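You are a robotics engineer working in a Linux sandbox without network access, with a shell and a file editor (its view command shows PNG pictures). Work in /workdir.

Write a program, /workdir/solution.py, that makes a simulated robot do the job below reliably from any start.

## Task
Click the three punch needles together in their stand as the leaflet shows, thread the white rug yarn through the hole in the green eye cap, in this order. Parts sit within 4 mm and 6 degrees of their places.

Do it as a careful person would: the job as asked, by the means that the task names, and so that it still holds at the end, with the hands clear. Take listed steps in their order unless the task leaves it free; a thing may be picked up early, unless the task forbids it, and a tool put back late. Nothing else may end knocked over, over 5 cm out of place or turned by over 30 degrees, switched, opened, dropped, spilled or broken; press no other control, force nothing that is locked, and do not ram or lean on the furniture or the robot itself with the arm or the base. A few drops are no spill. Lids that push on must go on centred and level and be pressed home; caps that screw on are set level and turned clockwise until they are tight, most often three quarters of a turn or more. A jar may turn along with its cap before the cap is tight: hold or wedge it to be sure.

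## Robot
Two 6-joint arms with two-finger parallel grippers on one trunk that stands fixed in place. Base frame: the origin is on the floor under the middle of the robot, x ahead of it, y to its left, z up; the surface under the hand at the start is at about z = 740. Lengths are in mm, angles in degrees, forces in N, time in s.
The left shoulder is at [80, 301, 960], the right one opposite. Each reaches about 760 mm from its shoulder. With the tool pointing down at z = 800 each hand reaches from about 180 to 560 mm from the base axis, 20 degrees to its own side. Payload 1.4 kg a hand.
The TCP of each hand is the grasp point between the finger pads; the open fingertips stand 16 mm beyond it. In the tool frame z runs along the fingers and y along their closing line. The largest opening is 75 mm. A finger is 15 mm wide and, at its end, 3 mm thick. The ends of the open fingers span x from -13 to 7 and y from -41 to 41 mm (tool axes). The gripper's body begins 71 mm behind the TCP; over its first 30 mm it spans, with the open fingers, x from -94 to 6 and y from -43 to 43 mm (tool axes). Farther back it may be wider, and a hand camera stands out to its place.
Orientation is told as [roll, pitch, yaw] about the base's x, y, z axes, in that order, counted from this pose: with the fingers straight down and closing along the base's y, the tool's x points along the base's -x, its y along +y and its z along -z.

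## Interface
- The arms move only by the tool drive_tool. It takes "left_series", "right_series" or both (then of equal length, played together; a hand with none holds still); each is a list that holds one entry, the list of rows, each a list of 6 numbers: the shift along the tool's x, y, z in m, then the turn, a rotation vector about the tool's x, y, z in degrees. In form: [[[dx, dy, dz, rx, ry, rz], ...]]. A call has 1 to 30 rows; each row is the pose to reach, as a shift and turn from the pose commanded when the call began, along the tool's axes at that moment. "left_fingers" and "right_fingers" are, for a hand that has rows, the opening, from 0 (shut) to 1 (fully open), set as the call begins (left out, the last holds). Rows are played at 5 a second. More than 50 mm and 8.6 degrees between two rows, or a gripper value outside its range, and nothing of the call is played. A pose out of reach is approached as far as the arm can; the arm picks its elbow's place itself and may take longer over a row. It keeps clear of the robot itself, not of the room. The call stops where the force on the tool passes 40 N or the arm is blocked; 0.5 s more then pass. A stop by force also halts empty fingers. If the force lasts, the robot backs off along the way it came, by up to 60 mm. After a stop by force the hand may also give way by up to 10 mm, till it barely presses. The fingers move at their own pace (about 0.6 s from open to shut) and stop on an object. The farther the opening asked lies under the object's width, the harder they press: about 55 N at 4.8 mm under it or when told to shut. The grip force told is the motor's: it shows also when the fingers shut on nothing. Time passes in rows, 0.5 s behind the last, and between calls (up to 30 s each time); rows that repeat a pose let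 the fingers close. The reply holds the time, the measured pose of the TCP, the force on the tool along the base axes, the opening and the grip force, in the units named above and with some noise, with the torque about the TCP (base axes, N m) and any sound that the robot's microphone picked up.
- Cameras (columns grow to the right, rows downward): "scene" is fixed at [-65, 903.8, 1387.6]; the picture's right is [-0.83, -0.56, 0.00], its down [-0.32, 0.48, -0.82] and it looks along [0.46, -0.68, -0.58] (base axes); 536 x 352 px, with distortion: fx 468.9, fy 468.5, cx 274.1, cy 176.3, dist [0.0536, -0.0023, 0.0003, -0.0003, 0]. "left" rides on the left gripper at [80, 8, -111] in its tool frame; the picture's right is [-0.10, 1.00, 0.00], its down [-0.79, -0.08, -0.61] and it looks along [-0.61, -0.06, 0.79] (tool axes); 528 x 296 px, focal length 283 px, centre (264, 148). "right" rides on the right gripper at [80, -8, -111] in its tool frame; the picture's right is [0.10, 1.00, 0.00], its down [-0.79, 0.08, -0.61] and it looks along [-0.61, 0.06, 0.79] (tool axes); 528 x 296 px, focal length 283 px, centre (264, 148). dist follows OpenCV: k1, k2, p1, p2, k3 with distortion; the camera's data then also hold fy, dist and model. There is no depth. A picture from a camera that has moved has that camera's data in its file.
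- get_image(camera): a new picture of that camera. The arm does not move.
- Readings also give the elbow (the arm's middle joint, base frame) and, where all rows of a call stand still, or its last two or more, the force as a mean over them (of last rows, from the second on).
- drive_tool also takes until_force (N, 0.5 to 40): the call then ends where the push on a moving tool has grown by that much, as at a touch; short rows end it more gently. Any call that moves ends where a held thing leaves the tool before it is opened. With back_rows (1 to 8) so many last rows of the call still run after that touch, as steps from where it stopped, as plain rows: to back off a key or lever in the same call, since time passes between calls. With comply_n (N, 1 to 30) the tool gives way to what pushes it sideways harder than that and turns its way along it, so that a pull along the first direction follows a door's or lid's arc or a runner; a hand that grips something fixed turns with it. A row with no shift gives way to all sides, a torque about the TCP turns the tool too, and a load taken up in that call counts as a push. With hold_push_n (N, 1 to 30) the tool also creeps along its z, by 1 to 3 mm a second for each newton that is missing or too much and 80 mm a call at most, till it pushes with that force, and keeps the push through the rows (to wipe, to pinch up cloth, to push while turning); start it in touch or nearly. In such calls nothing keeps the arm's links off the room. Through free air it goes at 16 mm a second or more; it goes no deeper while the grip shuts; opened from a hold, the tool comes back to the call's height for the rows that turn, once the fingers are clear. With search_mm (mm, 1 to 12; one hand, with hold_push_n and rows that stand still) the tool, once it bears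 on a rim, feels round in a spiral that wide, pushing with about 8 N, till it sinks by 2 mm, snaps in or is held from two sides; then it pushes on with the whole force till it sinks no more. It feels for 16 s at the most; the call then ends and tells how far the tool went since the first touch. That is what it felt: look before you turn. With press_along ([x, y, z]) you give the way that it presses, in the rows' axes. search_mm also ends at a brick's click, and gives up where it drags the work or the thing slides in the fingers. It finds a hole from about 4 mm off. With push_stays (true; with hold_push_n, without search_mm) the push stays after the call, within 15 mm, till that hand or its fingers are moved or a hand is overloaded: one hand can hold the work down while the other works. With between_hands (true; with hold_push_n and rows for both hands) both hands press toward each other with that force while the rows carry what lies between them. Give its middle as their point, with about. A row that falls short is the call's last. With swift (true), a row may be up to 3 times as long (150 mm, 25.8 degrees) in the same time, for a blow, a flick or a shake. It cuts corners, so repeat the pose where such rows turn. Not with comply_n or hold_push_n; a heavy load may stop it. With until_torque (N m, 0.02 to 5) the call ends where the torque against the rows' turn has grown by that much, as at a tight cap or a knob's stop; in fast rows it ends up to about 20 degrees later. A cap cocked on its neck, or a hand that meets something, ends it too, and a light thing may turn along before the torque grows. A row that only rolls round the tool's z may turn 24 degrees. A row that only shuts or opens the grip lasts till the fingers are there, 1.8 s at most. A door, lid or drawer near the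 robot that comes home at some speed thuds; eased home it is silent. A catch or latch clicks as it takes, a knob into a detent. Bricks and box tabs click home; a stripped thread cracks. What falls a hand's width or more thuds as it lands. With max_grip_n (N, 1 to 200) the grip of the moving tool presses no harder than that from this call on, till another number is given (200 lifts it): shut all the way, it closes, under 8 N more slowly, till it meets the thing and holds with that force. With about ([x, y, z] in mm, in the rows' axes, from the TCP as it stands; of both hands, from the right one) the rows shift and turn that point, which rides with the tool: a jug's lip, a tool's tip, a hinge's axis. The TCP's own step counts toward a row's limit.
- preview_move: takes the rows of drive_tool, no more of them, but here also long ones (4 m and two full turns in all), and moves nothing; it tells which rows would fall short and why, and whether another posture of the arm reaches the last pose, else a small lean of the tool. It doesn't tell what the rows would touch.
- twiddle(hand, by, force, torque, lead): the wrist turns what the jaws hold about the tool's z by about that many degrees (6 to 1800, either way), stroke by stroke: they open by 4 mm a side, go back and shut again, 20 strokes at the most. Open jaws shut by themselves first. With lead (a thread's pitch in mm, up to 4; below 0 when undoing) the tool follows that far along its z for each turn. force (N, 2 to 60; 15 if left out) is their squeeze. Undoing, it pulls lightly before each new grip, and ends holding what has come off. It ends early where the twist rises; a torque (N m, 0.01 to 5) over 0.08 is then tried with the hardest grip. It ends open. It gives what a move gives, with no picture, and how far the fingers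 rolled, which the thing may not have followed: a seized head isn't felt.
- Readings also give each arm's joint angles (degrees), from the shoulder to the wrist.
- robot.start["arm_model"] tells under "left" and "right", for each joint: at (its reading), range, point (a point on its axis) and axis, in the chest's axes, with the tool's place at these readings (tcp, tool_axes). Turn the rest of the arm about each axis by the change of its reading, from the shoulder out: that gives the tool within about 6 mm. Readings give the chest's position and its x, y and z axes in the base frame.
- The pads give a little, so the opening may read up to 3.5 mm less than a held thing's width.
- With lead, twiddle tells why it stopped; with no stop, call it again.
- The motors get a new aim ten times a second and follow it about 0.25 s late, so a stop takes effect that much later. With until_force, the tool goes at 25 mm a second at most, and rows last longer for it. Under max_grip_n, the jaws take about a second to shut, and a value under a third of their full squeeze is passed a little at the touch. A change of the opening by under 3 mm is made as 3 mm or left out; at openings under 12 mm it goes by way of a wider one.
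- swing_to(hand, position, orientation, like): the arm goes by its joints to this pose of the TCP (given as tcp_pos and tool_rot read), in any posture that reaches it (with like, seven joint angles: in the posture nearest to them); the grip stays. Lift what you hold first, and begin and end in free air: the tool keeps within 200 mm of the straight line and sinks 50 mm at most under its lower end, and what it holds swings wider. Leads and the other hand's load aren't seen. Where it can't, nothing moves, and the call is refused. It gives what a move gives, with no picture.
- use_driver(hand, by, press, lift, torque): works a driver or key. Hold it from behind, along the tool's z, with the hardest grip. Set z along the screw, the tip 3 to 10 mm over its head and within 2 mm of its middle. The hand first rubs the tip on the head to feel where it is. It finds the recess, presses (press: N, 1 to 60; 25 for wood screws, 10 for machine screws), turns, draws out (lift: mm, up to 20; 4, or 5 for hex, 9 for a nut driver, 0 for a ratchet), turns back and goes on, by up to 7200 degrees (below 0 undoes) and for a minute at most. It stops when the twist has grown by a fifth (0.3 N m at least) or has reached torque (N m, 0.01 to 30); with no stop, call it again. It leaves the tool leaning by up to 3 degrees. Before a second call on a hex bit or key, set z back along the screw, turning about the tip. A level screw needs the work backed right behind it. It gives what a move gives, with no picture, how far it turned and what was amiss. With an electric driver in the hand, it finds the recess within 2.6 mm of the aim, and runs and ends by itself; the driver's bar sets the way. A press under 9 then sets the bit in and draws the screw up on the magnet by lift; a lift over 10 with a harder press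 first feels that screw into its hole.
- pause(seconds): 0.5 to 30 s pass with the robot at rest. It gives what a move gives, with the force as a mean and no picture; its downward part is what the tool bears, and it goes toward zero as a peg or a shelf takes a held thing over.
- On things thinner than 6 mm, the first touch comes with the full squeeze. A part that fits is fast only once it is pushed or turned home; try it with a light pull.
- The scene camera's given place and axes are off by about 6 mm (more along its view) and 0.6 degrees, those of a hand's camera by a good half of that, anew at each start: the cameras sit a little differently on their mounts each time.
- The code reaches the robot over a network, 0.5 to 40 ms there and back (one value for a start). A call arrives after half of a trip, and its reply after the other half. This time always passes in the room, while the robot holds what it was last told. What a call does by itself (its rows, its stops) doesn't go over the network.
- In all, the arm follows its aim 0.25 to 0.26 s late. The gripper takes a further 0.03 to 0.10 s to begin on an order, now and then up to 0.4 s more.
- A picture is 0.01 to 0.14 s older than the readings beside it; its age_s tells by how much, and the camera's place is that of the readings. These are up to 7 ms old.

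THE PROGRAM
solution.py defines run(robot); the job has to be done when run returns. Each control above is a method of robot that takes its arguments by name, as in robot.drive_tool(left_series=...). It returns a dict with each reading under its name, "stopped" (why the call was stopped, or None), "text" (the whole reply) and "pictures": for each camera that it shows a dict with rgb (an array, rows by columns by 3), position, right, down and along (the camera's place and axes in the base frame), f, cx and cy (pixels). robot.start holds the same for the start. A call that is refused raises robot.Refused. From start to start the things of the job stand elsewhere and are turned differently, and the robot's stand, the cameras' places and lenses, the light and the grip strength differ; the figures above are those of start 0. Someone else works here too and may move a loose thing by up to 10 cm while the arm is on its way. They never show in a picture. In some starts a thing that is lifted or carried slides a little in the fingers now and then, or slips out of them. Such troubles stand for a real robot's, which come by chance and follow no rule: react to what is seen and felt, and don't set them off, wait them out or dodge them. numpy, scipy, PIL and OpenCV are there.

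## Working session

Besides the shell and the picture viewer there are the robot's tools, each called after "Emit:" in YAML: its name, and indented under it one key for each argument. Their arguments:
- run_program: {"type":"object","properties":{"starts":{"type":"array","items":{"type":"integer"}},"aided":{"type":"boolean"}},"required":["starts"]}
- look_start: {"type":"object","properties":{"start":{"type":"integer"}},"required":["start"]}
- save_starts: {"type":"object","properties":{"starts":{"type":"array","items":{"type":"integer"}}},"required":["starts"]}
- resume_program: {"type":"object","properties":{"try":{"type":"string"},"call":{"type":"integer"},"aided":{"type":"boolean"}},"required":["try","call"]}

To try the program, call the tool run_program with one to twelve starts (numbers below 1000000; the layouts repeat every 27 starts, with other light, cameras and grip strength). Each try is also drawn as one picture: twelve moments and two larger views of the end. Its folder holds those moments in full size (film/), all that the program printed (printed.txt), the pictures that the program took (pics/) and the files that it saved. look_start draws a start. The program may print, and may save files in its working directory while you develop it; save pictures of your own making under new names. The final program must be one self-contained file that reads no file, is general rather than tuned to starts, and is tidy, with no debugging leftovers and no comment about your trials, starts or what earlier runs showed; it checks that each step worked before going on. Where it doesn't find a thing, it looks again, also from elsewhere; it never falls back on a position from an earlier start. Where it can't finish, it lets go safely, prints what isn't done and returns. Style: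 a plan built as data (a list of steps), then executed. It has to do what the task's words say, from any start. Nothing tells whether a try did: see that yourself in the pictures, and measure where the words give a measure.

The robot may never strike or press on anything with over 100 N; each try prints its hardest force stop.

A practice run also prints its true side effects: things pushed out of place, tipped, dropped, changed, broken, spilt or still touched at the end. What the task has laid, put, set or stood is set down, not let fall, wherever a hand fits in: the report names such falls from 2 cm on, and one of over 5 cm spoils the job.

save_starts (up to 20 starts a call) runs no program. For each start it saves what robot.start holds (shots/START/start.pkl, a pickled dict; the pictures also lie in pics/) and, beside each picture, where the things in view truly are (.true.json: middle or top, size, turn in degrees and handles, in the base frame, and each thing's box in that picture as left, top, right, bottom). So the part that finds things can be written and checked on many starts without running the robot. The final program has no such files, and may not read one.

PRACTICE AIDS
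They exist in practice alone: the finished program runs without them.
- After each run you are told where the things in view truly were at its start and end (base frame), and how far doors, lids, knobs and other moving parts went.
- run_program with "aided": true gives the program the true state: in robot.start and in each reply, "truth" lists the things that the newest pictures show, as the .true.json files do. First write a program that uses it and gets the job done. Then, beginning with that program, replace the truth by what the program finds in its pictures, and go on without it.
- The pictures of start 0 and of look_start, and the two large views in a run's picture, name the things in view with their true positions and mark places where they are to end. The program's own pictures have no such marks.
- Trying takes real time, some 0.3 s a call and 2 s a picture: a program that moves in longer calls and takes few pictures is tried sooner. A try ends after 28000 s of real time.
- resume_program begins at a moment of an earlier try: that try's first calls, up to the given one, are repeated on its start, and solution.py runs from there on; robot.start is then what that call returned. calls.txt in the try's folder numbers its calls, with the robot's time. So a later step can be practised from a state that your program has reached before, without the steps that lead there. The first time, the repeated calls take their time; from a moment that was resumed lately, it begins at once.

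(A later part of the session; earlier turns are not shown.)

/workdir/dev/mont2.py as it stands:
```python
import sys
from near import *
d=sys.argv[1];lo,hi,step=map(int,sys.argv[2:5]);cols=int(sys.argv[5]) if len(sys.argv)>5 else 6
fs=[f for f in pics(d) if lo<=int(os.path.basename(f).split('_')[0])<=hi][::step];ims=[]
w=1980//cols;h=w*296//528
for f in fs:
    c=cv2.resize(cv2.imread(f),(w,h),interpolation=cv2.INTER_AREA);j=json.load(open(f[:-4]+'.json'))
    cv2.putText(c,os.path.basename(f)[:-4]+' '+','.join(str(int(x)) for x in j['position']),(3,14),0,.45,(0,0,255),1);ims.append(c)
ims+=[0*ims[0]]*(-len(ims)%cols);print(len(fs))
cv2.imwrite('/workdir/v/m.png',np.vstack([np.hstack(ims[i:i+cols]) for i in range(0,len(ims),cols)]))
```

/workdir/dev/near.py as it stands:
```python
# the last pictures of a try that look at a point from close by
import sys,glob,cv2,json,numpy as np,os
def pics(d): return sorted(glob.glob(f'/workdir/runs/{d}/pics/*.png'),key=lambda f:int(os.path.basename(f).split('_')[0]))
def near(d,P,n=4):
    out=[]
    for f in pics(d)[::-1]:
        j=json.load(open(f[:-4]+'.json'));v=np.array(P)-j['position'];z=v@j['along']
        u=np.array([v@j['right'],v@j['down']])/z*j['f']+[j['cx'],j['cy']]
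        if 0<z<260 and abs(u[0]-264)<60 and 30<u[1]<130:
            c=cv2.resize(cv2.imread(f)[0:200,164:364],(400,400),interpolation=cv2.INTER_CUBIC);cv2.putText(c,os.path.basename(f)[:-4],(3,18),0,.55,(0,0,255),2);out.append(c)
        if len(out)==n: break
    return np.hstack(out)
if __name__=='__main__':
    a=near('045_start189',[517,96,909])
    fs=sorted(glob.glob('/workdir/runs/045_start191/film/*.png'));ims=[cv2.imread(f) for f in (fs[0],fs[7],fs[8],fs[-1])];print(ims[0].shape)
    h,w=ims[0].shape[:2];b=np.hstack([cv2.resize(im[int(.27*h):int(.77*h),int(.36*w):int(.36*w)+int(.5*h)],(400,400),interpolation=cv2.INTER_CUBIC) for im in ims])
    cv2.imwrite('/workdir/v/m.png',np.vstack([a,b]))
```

View /workdir/v/m.png

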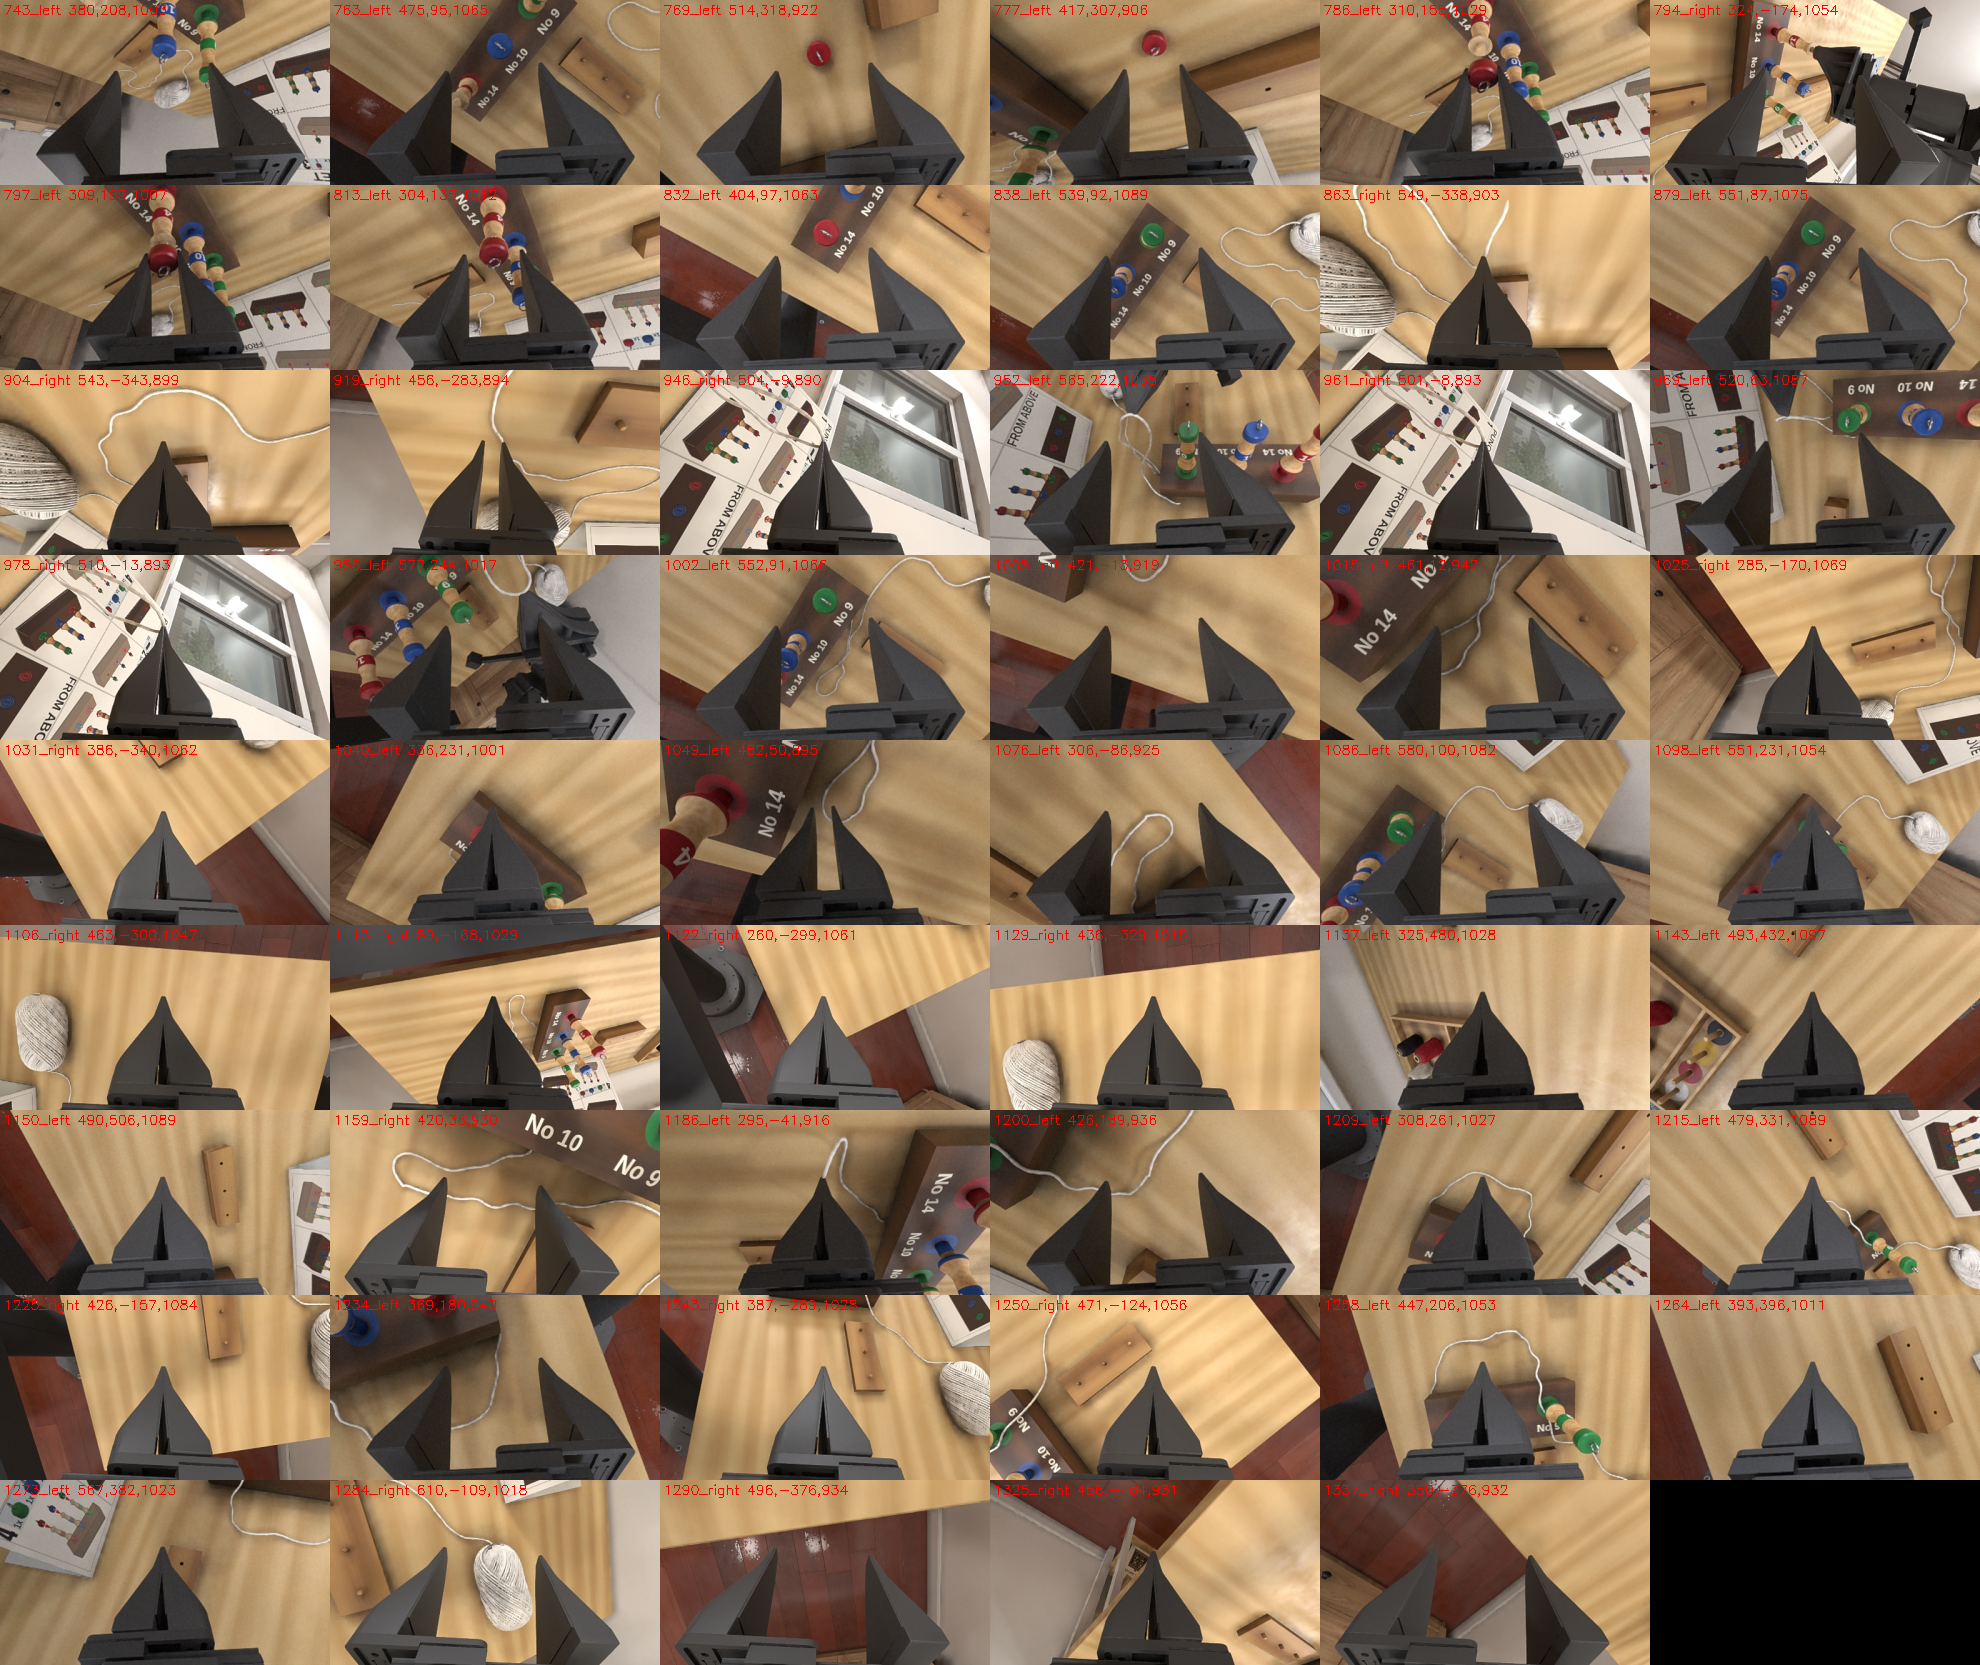

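```bash
cd /workdir/dev; python3 mont2.py 045_start191 840 955 1 4; sed -n 795,830p ../runs/045_start191/calls.txt | tr '\n' ';' | cut -c1-900
```

```text
19
795 1294.8 s drive_tool;796 1295.9 s drive_tool;797 1297.0 s drive_tool;798 1298.2 s drive_tool;799 1299.3 s drive_tool;800 1300.4 s drive_tool;801 1301.5 s drive_tool;802 1302.6 s drive_tool;803 1303.7 s drive_tool;804 1304.9 s drive_tool;805 1305.8 s drive_tool;806 1306.7 s drive_tool;807 1308.6 s drive_tool;808 1309.5 s drive_tool;809 1309.5 s get_image;810 1312.6 s drive_tool;811 1313.5 s drive_tool;812 1320.0 s drive_tool;813 1323.3 s drive_tool;814 1324.2 s drive_tool;815 1326.6 s drive_tool;816 1328.9 s drive_tool;817 1332.4 s drive_tool;818 1339.3 s drive_tool;819 1341.2 s drive_tool;820 1341.2 s get_image;821 1342.8 s drive_tool;822 1342.8 s get_image;823 1344.6 s drive_tool;824 1344.6 s get_image;825 1350.5 s drive_tool;826 1350.5 s get_image;827 1358.3 s drive_tool;828 1362.2 s drive_tool;829 1368.0 s drive_tool;830 1368.0 s get_image;
```

View /workdir/v/m.png

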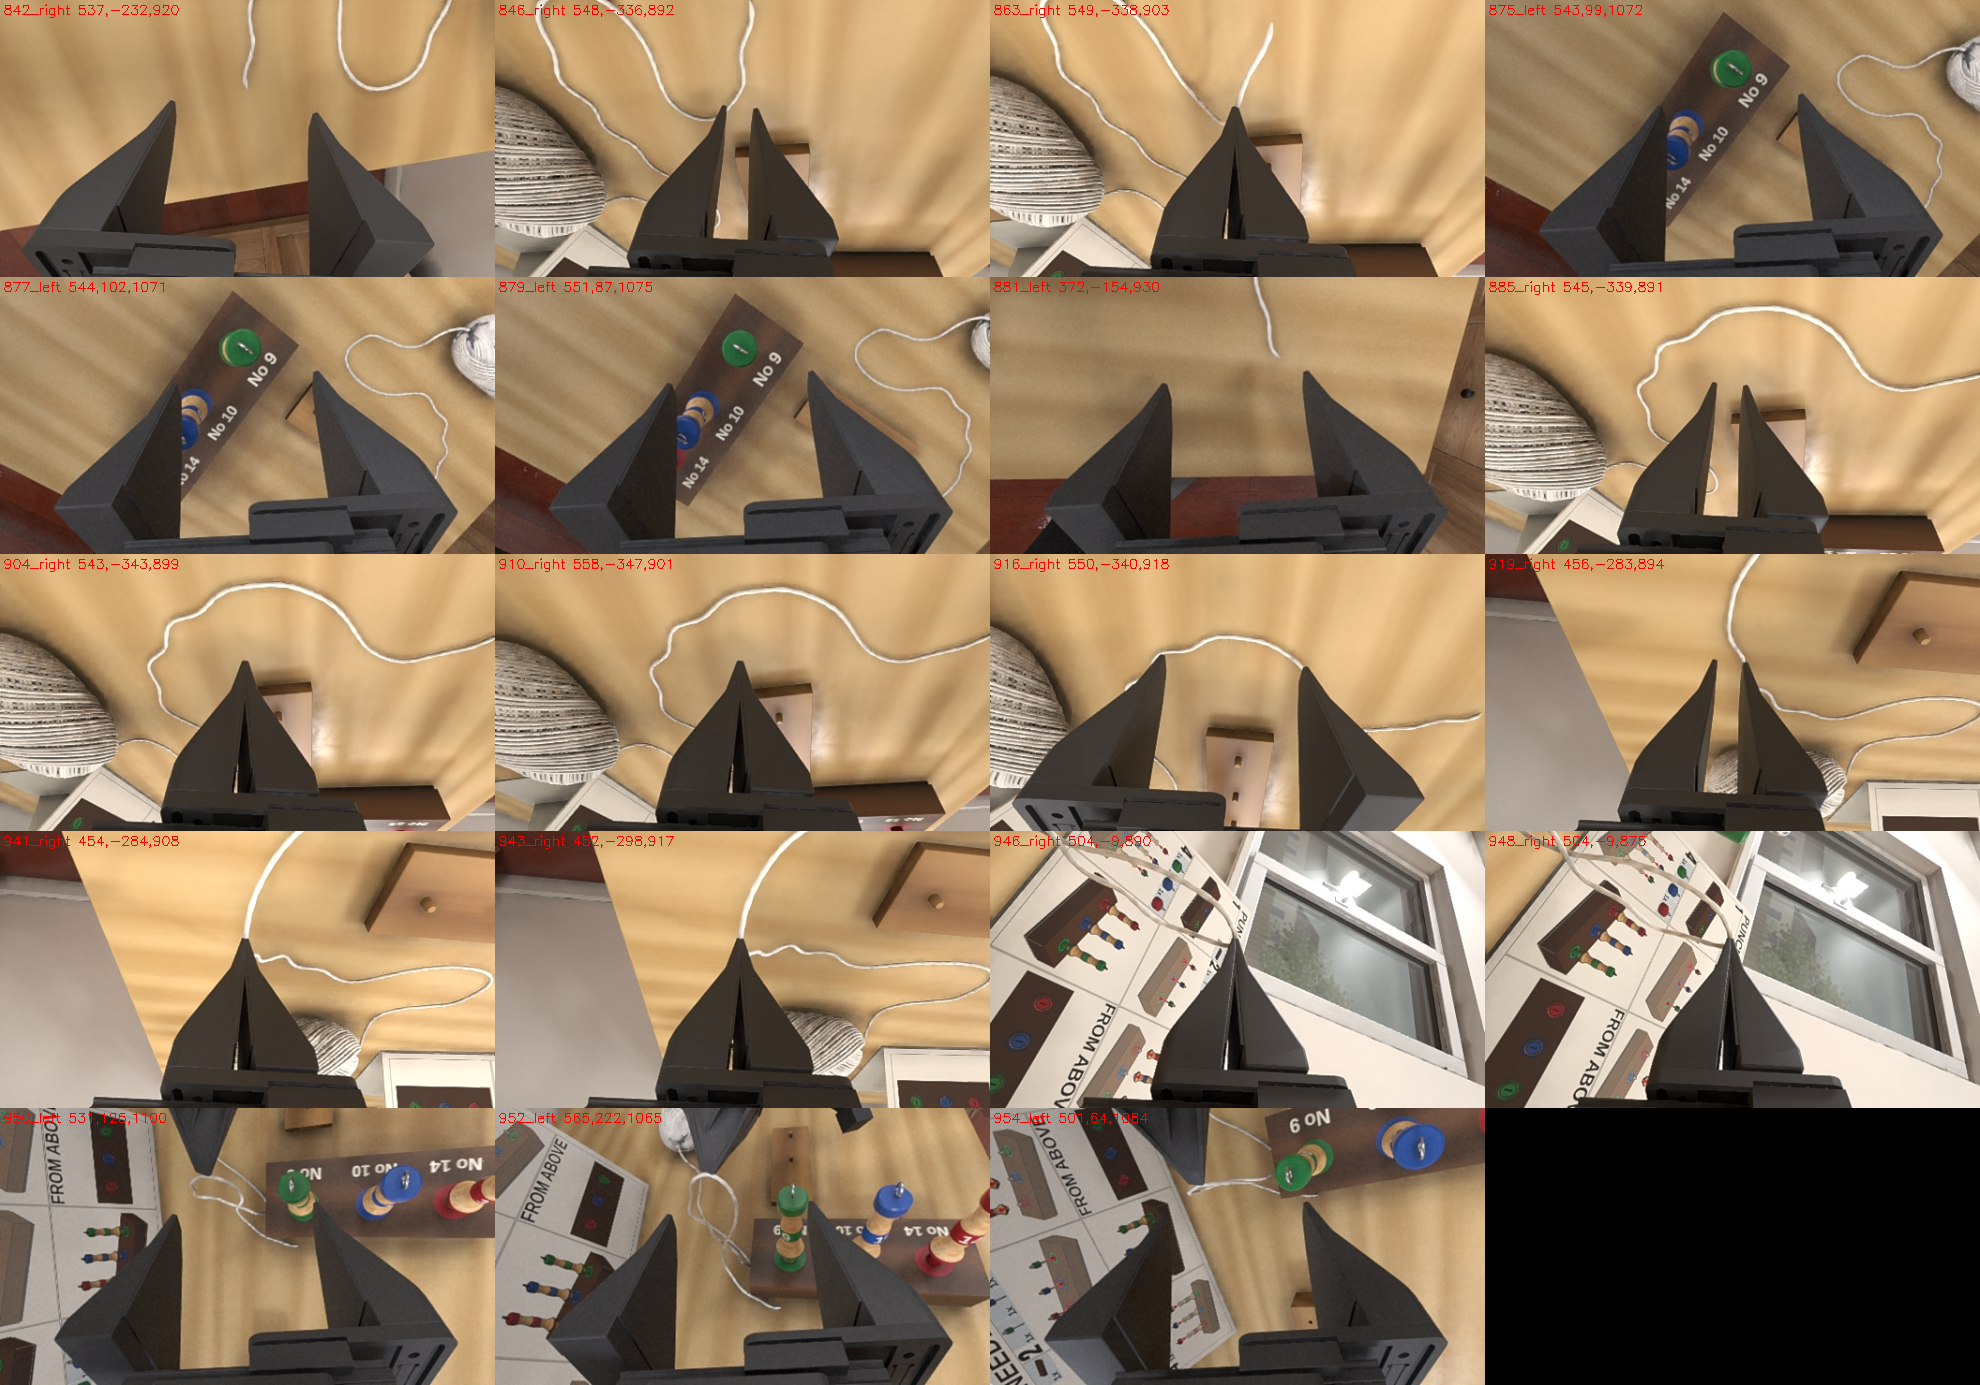

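```bash
cd /workdir; cmp solution.py final_045.py && echo same; wc -l src/*; cat src/pc_thread.py
```

```text
same
    14 src/p0_head.py
   215 src/p1_geom.py
   125 src/p2_room.py
   330 src/p3_sight.py
    92 src/p4_things.py
   133 src/p5_belief.py
   213 src/p6_arm.py
   314 src/p7_cell.py
   150 src/p8_a_furniture.py
   367 src/p8_survey.py
   264 src/p9_grasps.py
   389 src/pa_steps.py
   306 src/pb_yarn.py
   530 src/pc_thread.py
   152 src/pd_plan.py
  3594 total
# ---------------------------------------------------------------- taking the yarn off the table

YARN_OUT, YARN_OPENING = 38.0, 14.0  # how much of its end stands out before the fingers, and their opening round it
SQUARE = np.array([22, 12, 5])  # limits to the angles of a pinch for threading
ASKEW = np.array([42, 34, 10])  # and of one that only moves the yarn


def frame_toward(way):
    """The attitude of a tool that points down with its x along a direction."""
    return frame_along(way)[..., [2, 0, 1]] * [1, -1, -1]


def offering(attitudes, point, spot):
    """Tool poses that bring a point of the tool to a spot."""
    return pose(attitudes, spot - spin(attitudes, point))


def pinching(spots, ways, angles=np.zeros(3)):
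    """Tool poses with the fingertips on the table at spots and with x along directions, but for some angles."""
    attitudes = frame_toward(ways) @ about(2, angles[..., 0]) @ about(1, angles[..., 1]) @ about(0, angles[..., 2])
    rise, bank = attitudes[..., 2, :1], attitudes[..., 2, 1:2]
    toward_low_corner = np.clip(20 * rise, -5, 5)
    lift = 0.5 + 7 * np.abs(rise) - toward_low_corner * rise + (YARN_OPENING / 2 + 3) * np.abs(bank)
    return offering(attitudes, FINGER_TIP.mean(0) - toward_low_corner * [1, 0, 0], spots * [1, 1, 0] + (TABLE + lift) * UP)


def yarn_root(pitch):
    """In the tool frame, where pinched yarn leaves the fingers, with x along it and z up from the table."""
    return inverse(pinching(np.zeros(3), heading(0), np.array([0, pitch, 0]))) @ at(8, 0, YARN_LEVEL)


STRAIGHT_END = carry(yarn_root(0), np.arange(0, YARN_OUT, YARN_STEP)[:, None] * [1, 0, 0])


@dataclass
class Pinch:
    """A way to pinch the yarn off the table."""
    hand: str
    out: float  # how far from its end
    side: int  # the end then stands out on this side of the tool's x
    angles: np.ndarray  # the tool's turn from the yarn's direction, its pitch and its roll
    score: float
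    leash: float = 0.0  # so far from the skein it may be carried
    tail: float = 0.0  # about so much yarn then hangs from the fingers


def pinch_at(line, out, side, angles):
    front, back = point_along(line, [out, out + 14])
    return pinching((front + back) / 2, side * (front - back), angles)


def pinch_ease(cell, hand, tools):
    return np.minimum(ease(cell, hand, from_above(shifted(tools, 3.5 * UP)), YARN_OPENING, cell.shapes()) / 0.6, 1)


def plan_pinch(cell, hand, out, side, limits):
    """The best way for a hand to pinch the yarn at a place, as squarely as its reach allows."""
    angles = cell.rng.uniform(-1, 1, (300, 3)) * limits * np.minimum(np.linspace(0, 2, 300), 1)[:, None]
    scores = pinch_ease(cell, hand, pinch_at(cell.yarn, out, side, angles)) / (1 + norm(angles / [40, 22, 6]) ** 2)
    own, spots = point_along(cell.yarn, out + np.arange(-9.0, 24, 2)), cell.yarn_map.spots(0.5)
    strays = np.sum((norm(spots - own[8]) < 10) & (norm(spots[:, None] - own).min(-1) > 4.5))
    return Pinch(hand, out, side, angles[scores.argmax()], scores.max() / (1 + (strays / 2) ** 2))


def level_end(cell, picture):
    """The yarn from the fingers to its tip, in the tool frame, as if it stood out level."""
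    root = yarn_root(cell.pinch.angles[1])
    place, directions = cell.arms[cell.yarn_hand].tool @ root, np.arange(-80.0, 81, 5)
    shown = plain_evidence(picture, pos(place))

    def value(points):
        return shown(carry(place, points))

    direction = directions[value(heading(directions)[:, None] * np.arange(2.0, 11)[:, None]).mean(-1).argmax()]
    return carry(root, follow_strand(value, np.zeros(3), direction, YARN_STEP, LONGEST_RUN))


def held_end(cell, pictures, expected, longest):
    """The yarn from the fingers to its tip, in the tool frame, from several pictures."""
    tool = cell.arms[cell.yarn_hand].tool
    root = tool @ yarn_root(cell.pinch.angles[1])
    value = agreement(cell, pictures, carry(root, [15, 0, 0]))
    starts, off = patch(pos(root), rot(root)[:, 0], 3)
    return carry(inverse(tool), trace_yarn(value, starts, 0.15 * off**2, rot(root)[:, 0], 60, expected, longest))


def feel_table(arm, target, heights, free):
    """Lower the fingertips through some heights until they bear on the table; gives the last of them."""
    for height in heights:
        arm.creep(target(height), FINGER_TIP.mean(0), rows=3)
        arm.hold_still(3)
        if height < 0 and arm.force[2] > max(4.5, free + 2):
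            break
    return height


def pinch_yarn(cell, pinch):
    """Pinch the yarn off the table; tells whether it has come along.

    Jaws that lean rise off the table as they shut, so they are set down once more on the way.
    """
    hand, arm = pinch.hand, cell.arms[pinch.hand]

    def target(height):
        return shifted(pinch_at(cell.yarn, pinch.out, pinch.side, pinch.angles), height * UP)

    cell.park(OTHER[hand])
    arm.set_fingers(YARN_OPENING)
    cell.go(hand, arm.joints_for(target(35)))
    cell.yarn = realign(cell.look(hand), cell.yarn, pinch.out)
    arm.slide(target(7))
    arm.settle(target(6), FINGER_TIP.mean(0), 1.2)
    arm.hold_still(3)
    free = arm.force[2]
    height = feel_table(arm, target, (3, 1, -0.5, -2, -3.5, -5, -6.5, -8, -10), free)
    if abs(pinch.angles[2]) > 3:
        arm.set_fingers(6)
        feel_table(arm, target, height - np.array([1.5, 2.5, 3.5]), free + 1)
    arm.set_fingers(0)
    arm.hold_still(2)
    cell.yarn_hand, cell.pinch, cell.held = hand, pinch, STRAIGHT_END
    arm.slide(target(HOVER))
    first = level_end(cell, cell.look(hand))
    arm.slide(max((arm.tool @ at(0, side, -10) for side in (-15, 15)),
                  key=lambda tool: np.nan_to_num(cell.room(hand, arm.joints_for(tool), cell.obstacles(hand)), nan=-99)))
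    second = level_end(cell, cell.look(hand))  # what lies behind the end has moved meanwhile
    cell.held, longer = sorted((first, second), key=len)
    if len(cell.held) < 5 or norm(cell.held[4] - longer[4]) > 5:
        arm.slide(target(8))
        arm.bumps.append(arm.tool)
        cell.yarn_hand = None
        let_go(cell, hand, YARN_OPENING)
    elif pinch.angles[1] < -8:  # the end then tips up and looks longer than it is
        cell.held = cell.held[:1 + int(pinch.tail / YARN_STEP)]
    elif pinch.tail < 60:
        pinch.tail = length_of(cell.held)
    return cell.yarn_hand is not None


def plan_lay(cell, room, spread):
    """The score, the spot, the direction and the tool's way for laying the held yarn where its end can be taken for the eye.

    A short end is drawn forward to straighten what follows it; a long one is let down tip first.
    """
    hand, skein, pinch = cell.yarn_hand, pos(cell.furniture["skein"][0].place), cell.pinch
    spots, extra = free_spots(cell, 4000, room), pinch.tail - YARN_OUT
    ways = heading(bearing(spots - skein) + cell.rng.uniform(-spread, spread, len(spots)))
    places = pinching(spots - max(extra, 0) * ways, pinch.side * ways, pinch.angles * [0, 1, 0])
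    starts = shifted(places, 8 * UP + (extra * (ways + UP) if extra > 29 else -50 * ways))
    feeds = {other: plan_feed(cell, other, STRAIGHT_END)[0] for other in HANDS}
    scores = np.max([both(pinch_ease(cell, other, pinching(spots, ways)), feeds[other]) for other in HANDS], 0) + 0.02
    scores = np.minimum(scores, np.minimum(pinch_ease(cell, hand, places), pinch_ease(cell, hand, starts)))
    reach, travel = norm(pos(starts) - skein), (pos(starts) - pos(cell.arms[hand].tool)) * [1, 1, 0]
    scores *= 2 + np.sum(unit(travel) * ways, -1)
    scores /= 1 + (reach / pinch.leash) ** 10 + (150 / reach) ** 3 + norm(travel) / 1000
    return max(zip(scores, spots, ways, starts, places), key=lambda offer: offer[0], default=[0] * 5)


def lay_yarn(cell):
    """Lay the held yarn down, with its end pointing away from the skein and with room round it if that can be."""
    hand, arm = cell.yarn_hand, cell.arms[cell.yarn_hand]
    for room, spread in ((55, 65), (36, 110), (20, 180)):
        score, spot, way, start, place = plan_lay(cell, room, spread)
        if score > 0:
            break
    else:
        raise Trouble("there is no place to lay the yarn")
    cell.go(hand, arm.joints_for(shifted(start, HOVER * UP)), 20.0)
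    arm.slide(start, shifted(place, 4 * UP))
    cell.yarn = spot * [1, 1, 0] + YARN_LEVEL * UP + np.arange(YARN_OUT, -40, -4)[:, None] * way
    cell.yarn_hand, cell.yarn_fold = None, carry(place, FINGER_TIP.mean(0))
    let_go(cell, hand, YARN_OPENING)
    back_off(cell, hand)


def fit_to_feed(cell, held):
    length = length_of(held)
    return 0.6 * YARN_OUT < length < 1.23 * YARN_OUT + cell.extra_out and norm(held[-1] - held[0]) > 0.75 * length


def pinch_to_feed(cell, feeds, wanted):
    """The best pinch of a straight end for a hand that can go on to the eye with it, if that is as easy as wanted."""
    def worth(way):
        tip, near, front, back = point_along(cell.yarn, [0, 8, way.out, way.out + 6])
        crooked = norm(angle_between(front - back, np.array([tip - near, tip - front])))
        return both(way.score, feeds[way.hand]) / (1 + ((way.out - best_out) / 10) ** 2 + (crooked / 45) ** 2)

    best_out = YARN_OUT + cell.extra_out
    outs = np.unique(np.minimum(best_out + np.arange(-10, 5, 3.5), length_of(cell.yarn) - 10))
    pinch = max((plan_pinch(cell, hand, out, 1, SQUARE) for hand in HANDS for out in outs), key=worth)
    return pinch if pinch.out > 0.7 * YARN_OUT and both(pinch.score, feeds[pinch.hand]) > wanted else None


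def pinch_to_move(cell):
    """The best pinch for moving the yarn to a better place, if there is any; it spares the end itself if it can."""
    outs = np.unique(np.minimum([30, YARN_OUT, 52, 75, 110, 160, 220], length_of(cell.yarn) - 10))
    pinch = max((plan_pinch(cell, *way, ASKEW) for way in itertools.product(HANDS, outs, (1, -1))),
                key=lambda way: min(way.score, 0.6) / (abs(way.out - 52) + 25 + 25 * (way.out > 60)))
    return pinch if pinch.score > 0 else None


def take_yarn(cell):
    """Take the yarn near its end with a hand that can bring it to the eye, if need be by way of a better place.

    Where its end cannot be found or reached, its outermost part is moved.
    """
    if cell.yarn_hand or cell.threaded is not None:
        return
    feeds = {hand: plan_feed(cell, hand, STRAIGHT_END)[0] for hand in HANDS}
    for relays_left in (3, 2, 1, 0):
        with cell.supposing([LOOSE_YARN]):
            free = find_yarn(cell)
        direct = free and pinch_to_feed(cell, feeds, min(EASY_ENOUGH, 0.4 * max(feeds.values())) if relays_left else 0)
        pinch = direct or free and pinch_to_move(cell)
        if not pinch:
            cell.yarn, free = cell.yarn_map.outermost(cell), False
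            if not (pinch := pinch_to_move(cell)):
                break
        lies = norm(point_along(cell.yarn, pinch.out) - pos(cell.furniture["skein"][0].place))
        pinch.leash, pinch.tail = max(lies + 30, 0.7 * free * (YARN_LENGTH - pinch.out)), pinch.out if free else 140
        if pinch_yarn(cell, pinch):
            cell.yarn, cell.yarn_map = None, YarnMap(cell)
            if direct and fit_to_feed(cell, cell.held):
                return
            lay_yarn(cell)
    raise Trouble("the end of the yarn cannot be taken")


# ---------------------------------------------------------------- threading the eye

YARN_PAD = np.array([-2.0, 0, 10])  # where the fingers take an end that stands free
STAND_OFF = 20.0  # the held end is looked at so far before the eye
FEEDS = 8  # tries at the eye with one hold
RETREAT = at(-3, 0, -27)  # the way in which opened fingers leave the yarn
ENOUGH_THROUGH, WANTED_THROUGH = 54.0, 115.0  # a shorter end may be pulled back by the weight of the rest


def eye_of(cell):
    """The middle of the eye, with x along its hole."""
    return cell.place(EYED) @ at(z=EYE_CENTRE)


def eye_shapes(cell, thickness=2.0):
    return [cell.shape(EYED), Box(eye_of(cell), np.array([thickness, 2 * EYE_RADIUS + 2, 2 * EYE_RADIUS + 2]))]


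def scatter_about(rng, frames, limits, count):
    """Random attitudes, turned from frames about their z, y and x in turn by at most the limits."""
    z, y, x = (rng.uniform(-1, 1, (count, 3)) * limits).T
    return frames @ about(2, z) @ about(1, y) @ about(0, x)


def slant_of(attitudes, held, way):
    """How far the tip of a held end and the whole of it point off a direction."""
    tip, whole = (angle_between(spin(attitudes, held[-1] - held[k]), way) for k in (-5, 0))
    return np.hypot(0.8 * tip, 0.6 * whole)


def beyond_eye(cell, tool, held):
    """The part of a held end that has passed the eye."""
    line = carry(tool, held)
    return line[norm(line - pos(eye_of(cell))).argmin():]


def plan_take(cell, hand, far, count=4000):
    """The score and the tool pose of the best way to pinch an end that has come through the eye."""
    spots, rng = cell.rng.integers(3, min(len(far) - 1, 18), count), cell.rng
    along = unit(far[spots + 1] - far[spots - 2])
    attitudes = scatter_about(rng, scatter_about(rng, frame_toward(along), (0, 0, 100), count), (30, 65, 0), count)
    tools = offering(attitudes @ about(2, rng.choice([0, 180], count)), YARN_PAD, far[spots])
    stations = np.array([tools @ at(z=-30), tools, shifted(tools, 15 * unit(far[4] - far[0]))])
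    scores = ease(cell, hand, stations, YARN_OPENING, cell.shapes([EYED, "yarn end"]), eye_shapes(cell, 6.0))
    live = np.flatnonzero(scores)
    scores[live] = np.minimum(scores[live], ease(cell, hand, tools[None, live], 2.0, [], eye_shapes(cell, 4.0)))
    scores *= np.minimum(1, (len(far) - 1 - spots) * YARN_STEP / 9) * (1 - np.abs(np.sum(attitudes[..., 1] * along, -1)))
    return scores.max(), tools[scores.argmax()]


def plan_hand_over(cell, feeder, tool, held, count=4000):
    """The same while the feeding hand still holds the yarn."""
    places = (tool, tool @ RETREAT)
    with cell.supposing([shape for T in places for shape in arm_shapes(feeder, cell.arms[feeder].joints_for(T), T, 8)]):
        return plan_take(cell, OTHER[feeder], beyond_eye(cell, tool, held), count)


def plan_feed(cell, hand, held, seen_at=None):
    """The score, direction and attitude of the best way to push an end, held as given, into the eye.

    Yarn that comes from the side of its skein turns the needle least, and the other hand should have room to take it.
    An end that was seen in some attitude of the tool keeps its shape best where it droops the same way.
    """
    eye, offers = eye_of(cell), [(0, None, None)]
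    from_skein = unit((pos(eye) - pos(cell.furniture["skein"][0].place)) * [1, 1, 0])
    straighten = turn_onto(unit(held[-1] - held[0]) + unit(held[-1] - held[-5]), heading(0))
    for way in (rot(eye)[:, 0], -rot(eye)[:, 0]):
        attitudes = scatter_about(cell.rng, frame_toward(way), (38, 38, 125), 6000) @ straighten
        attitudes = attitudes[slant_of(attitudes, held, way) < 35]
        inside = offering(attitudes, held[2], pos(eye))
        stations = np.array([offering(attitudes, held[-1], pos(eye) - STAND_OFF * way), inside, inside @ RETREAT])
        scores = ease(cell, hand, stations, 3.0, cell.shapes([EYED]), eye_shapes(cell)) * (0.65 + 0.35 * way @ from_skein)
        scores *= np.minimum(1 - attitudes[:, 2, 2] / 1.3, 1) / (1 + (slant_of(attitudes, held, way) / 20) ** 2)
        if seen_at is not None:
            scores /= 1 + (angle_between(attitudes[:, 2], seen_at[2]) / 35) ** 2
        for side in (-1, 1):
            for k in np.argsort(-scores * (side * attitudes[..., 2] @ np.cross(UP, way) > 0))[:1]:
                if 0.5 * max(offer[0] for offer in offers) < scores[k]:
                    taking = plan_hand_over(cell, hand, inside[k], held, 1500)[0]
                    offers.append((scores[k] * min(0.3 + 3 * taking, 1), way, attitudes[k]))
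    return max(offers, key=lambda offer: offer[0])


def watch_end(cell, way, spare=0.5):
    """The held end as it stands before or in the eye, and whether the eye is where it is believed to be.

    The shiny ring looks like more yarn, so the end is taken to be longer than known by no more than spare.
    """
    hand, length, eye = cell.yarn_hand, cell.pinch.tail, pos(eye_of(cell))
    arm, spots = cell.arms[hand], cell.held[[3, len(cell.held) // 2, -1]]
    places = offering(rot(arm.tool), cell.held[2], eye), offering(rot(arm.tool), cell.held[-1], eye - 5 * way)
    keep_off, pictures = [shape for T in places for shape in arm_shapes(hand, arm.joints_for(T), T, 0)], [cell.look(hand)]
    for count in (2, 1, 1):
        pictures = watch(cell, carry(arm.tool, spots), way, (OTHER[hand],), pictures, count, keep_off)
        if abs(length_of(line := held_end(cell, pictures, length, length + spare)) - length) < 7:
            break
    found, missed = tally(pictures, EYED)
    if found <= 2 * missed:
        cell.belief.loosen(EYED, (3, 3, 0, 2, 2, 0))
    return line, found > 2 * missed


def renew_end(cell, way, spare=0.5):
    """Learn the shape of the held end before the eye anew; tells whether it can be pushed in."""
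    seen, _ = watch_end(cell, way, spare)
    if fit := fit_to_feed(cell, seen):
        cell.held = seen
    return fit


def passes_eye(cell, line, way, depth):
    """Whether a line in the frame of the feeding tool passes through the hole by a depth."""
    ahead = carry(cell.arms[cell.yarn_hand].tool, line) - pos(eye_of(cell))
    return ahead[-1] @ way > depth and norm(ahead - 0.2 * depth * way).min() < 5


def enter_eye(cell, attitude, way):
    """Bring the tip close before the ring and, once it is seen to be well aimed, just through; tells whether it is.

    So short a push hardly bends an end that misses.
    """
    arm = cell.arms[cell.yarn_hand]
    for within in (2, 2.5, 3, 4):
        along = unit(way + unit(spin(attitude, cell.held[-1] - cell.held[-5])))
        arm.run_up(offering(attitude, cell.held[-1], pos(eye_of(cell)) + UP - 6 * along), cell.held[-1], 10 * along)
        if not renew_end(cell, way):
            break
        missing = pos(eye_of(cell)) + UP - carry(arm.tool, cell.held[-1])
        if norm(np.cross(missing, along)) < within:
            arm.run_on(missing + 6.5 * along)
            return passes_eye(cell, watch_end(cell, way)[0], way, 2.5)
    return False


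def push_in(cell, attitude, way):
    """Push an end that has entered the eye on as far as the fingers can go; tells whether it is seen to be through."""
    arm, eye = cell.arms[cell.yarn_hand], pos(eye_of(cell)) + UP
    first, *points = point_along(cell.held[::-1], np.linspace(14, length_of(cell.held[3:]), 3))
    arm.run_on(eye - carry(arm.tool, first))
    for point in points:
        arm.settle(offering(attitude, point, eye), point, 2.2, (STRICT + LAX) / 2)
    seen, steady = watch_end(cell, way)
    if steady and passes_eye(cell, seen, way, 0.4 * length_of(cell.held)):
        cell.threaded, cell.held = way, seen
    return cell.threaded is not None


def feed_yarn(cell):
    """Push the held end through the eye."""
    if cell.threaded is not None:
        return
    hand = cell.yarn_hand
    arm, watcher, way, attitude = cell.arms[hand], OTHER[hand], None, None

    def waiting():
        return offering(attitude, cell.held[-1], pos(eye_of(cell)) - STAND_OFF * way)

    for attempt in range(FEEDS):
        if way is None or slant_of(attitude, cell.held, way) > 35:
            _, way, attitude = plan_feed(cell, hand, cell.held, None if way is None else attitude)
            if way is None:
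                break
            cell.park(watcher)
            cell.go(hand, arm.joints_for(shifted(waiting(), 15 * UP)), 20.0)
        cell.look(hand)
        arm.slide(waiting())
        if not renew_end(cell, way, cell.pinch.tail / 4):
            if attempt >= 2:
                break
            way = None
        elif slant_of(attitude, cell.held, way) <= 35:
            cell.pinch.tail = length_of(cell.held)
            if enter_eye(cell, attitude, way) and push_in(cell, attitude, way):
                return
            arm.slide(waiting(), pace=5)
            way = None if attempt % 2 and read_eye(cell, EYED, (watcher,)) else way
    cell.park(watcher)
    lay_yarn(cell)
    cell.extra_out /= 2
    raise Trouble("the yarn does not go into the eye")


def leave_yarn(cell, hand):
    """Let go of the yarn near the eye and back away from it."""
    arm = cell.arms[hand]
    arm.set_fingers(8)
    if cell.yarn_hand == hand:
        cell.yarn_hand = None
    arm.slide(arm.tool @ RETREAT, pace=5)
    back_off(cell, hand)
    cell.park(hand)


def through_eye(cell, pictures):
    """The runs of yarn from the eye to its tip and toward its skein; None unless it passes through the hole."""
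    eye = pos(eye_of(cell)) - 1.5 * UP
    value = agreement(cell, pictures, eye)
    starts = 1.5 * np.array([node for node in itertools.product(range(-2, 3), repeat=3) if np.dot(node, node) < 6])
    first = trace_yarn(value, eye + starts, 0.03 * norm(starts) ** 2, cell.threaded, 90)
    if len(first) < 6:
        return None
    runs = [first, trace_yarn(value, first[:1], np.zeros(1), first[0] - first[3], 30)]
    if len(runs[1]) < 6 or norm(runs[0][4] - runs[1][4]) < 13 or norm((runs[0][4] + runs[1][4]) / 2 - eye) > 5:
        return None
    runs.sort(key=lambda run: -unit(run[4] - run[0]) @ cell.threaded - 0.8 * (length_of(run) < 50))
    return runs if length_of(runs[1]) > 44 else None


def hanging_end(cell):
    """The end of the yarn behind the eye, once no hand holds it; the arms keep off both runs from then on."""
    way, pictures = cell.threaded, []
    for across in (way, np.cross(UP, way), way):
        pictures += watch(cell, pos(eye_of(cell)) + np.array([[-10], [10], [25]]) * way, across, HANDS, [], 3)
        if runs := through_eye(cell, pictures[-3:]) or len(pictures) > 3 and through_eye(cell, pictures):
            for name, run in zip(("yarn end", "yarn"), runs):
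                cell.furniture[name] = [Rod(start, end, 2) for start, end in zip(run[3::4], [*run[7::4], run[-1]])]
            return runs[0]
    if not any(EYED in picture.found for picture in pictures):
        check_place(cell, EYED)
    cell.threaded, cell.extra_out = None, min(cell.extra_out + 6, 11)  # a longer end slides back less easily
    cell.furniture.update({"yarn end": [], "yarn": []})
    raise Trouble("the yarn is not in the eye")


def plan_pull(cell, hand, wanted):
    """The tool poses of the best way for a pinching hand to draw the yarn on by a length, along the hole if it can.

    The way then bends down, so that the end already hangs when it is let go.
    """
    count, rng, tool, eye = 3000, cell.rng, cell.arms[hand].tool, pos(eye_of(cell))
    aside, dip, share = rng.uniform(-70, 70, count), rng.uniform(-10, 75, count), rng.uniform(0.2, 1, count)
    pad, bend = carry(tool, YARN_PAD), rng.normal(size=(count, 3)) * 20
    ways = (about(2, bearing(cell.threaded) + aside) @ about(1, np.linspace(np.minimum(dip, 20), dip, 3)))[..., 0]
    out, *down = eye + (norm(pad - eye) + share * wanted)[:, None] * ways
    spots = [pad + f * (out - pad) for f in (0.25, 0.5, 0.75, 1)] + down
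    stations = np.array([offering(turn(k / 6 * bend) @ rot(tool), YARN_PAD, spot) for k, spot in enumerate(spots, 1)])
    scores = ease(cell, hand, np.array([*stations, stations[-1] @ RETREAT]), 6.0,
                  cell.shapes([EYED, "yarn", "yarn end"]), eye_shapes(cell))
    scores *= share**2 / (1 + (aside / 45) ** 2 + ((dip - 65) / 50) ** 2 + (norm(bend) / 100) ** 2)
    if not scores.any():
        raise Trouble("there is no room to draw the yarn on")
    return stations[3:, scores.argmax()]


def take_end(cell, hand, tool):
    """Pinch the end behind the eye with a hand at a pose."""
    arm, grasp = cell.arms[hand], inverse(eye_of(cell)) @ tool
    arm.set_fingers(YARN_OPENING)
    cell.go(hand, arm.joints_for(tool @ at(z=-30)))
    for short in (10, 0):
        cell.look(hand)
        arm.slide(eye_of(cell) @ grasp @ at(z=-short), pace=5)
    for farther in (0, 3.5):
        arm.settle(shifted(eye_of(cell) @ grasp, farther * cell.threaded), YARN_PAD, 1.2, LAX)
        arm.set_fingers(0)
        if arm.gap < 0.7:
            cell.yarn_hand = hand
            return
        arm.set_fingers(YARN_OPENING)
    raise Trouble("the fingers catch the eye along with the yarn")


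def pull_end(cell, hand, length):
    cell.arms[hand].slide(*plan_pull(cell, hand, length), pace=5)
    leave_yarn(cell, hand)


def hand_over(cell):
    """Have the other hand take the end and draw it on before the feeding hand lets go, if there is room for both."""
    feeder = cell.yarn_hand
    tool = cell.arms[feeder].tool
    far = beyond_eye(cell, tool, cell.held)
    score, taking = plan_hand_over(cell, feeder, tool, cell.held)
    if score > 0.03:
        take_end(cell, OTHER[feeder], taking)
    leave_yarn(cell, feeder)
    if cell.yarn_hand:
        pull_end(cell, cell.yarn_hand, WANTED_THROUGH - length_of(far))


def draw_yarn(cell):
    """Take the end behind the eye and draw it on, each time farther, until it hangs there by itself."""
    if cell.yarn_hand:
        hand_over(cell)
    for wanted in WANTED_THROUGH + np.array([15, 45, 80, 115]):
        far = hanging_end(cell)
        if length_of(far) > ENOUGH_THROUGH:
            return
        (score, tool), hand = max(((plan_take(cell, hand, far), hand) for hand in HANDS), key=lambda offer: offer[0][0])
        if score <= 0:
            square_eye(cell, EYED)
            continue
        cell.park(OTHER[hand])
        take_end(cell, hand, tool)
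        pull_end(cell, hand, wanted - length_of(far))
    raise Trouble("the yarn cannot be drawn far enough through the eye")


def check_yarn(cell):
    """See that the yarn still hangs in the eye."""
    if length_of(hanging_end(cell)) < 0.75 * ENOUGH_THROUGH:
        raise Trouble("the yarn has slid back")
```

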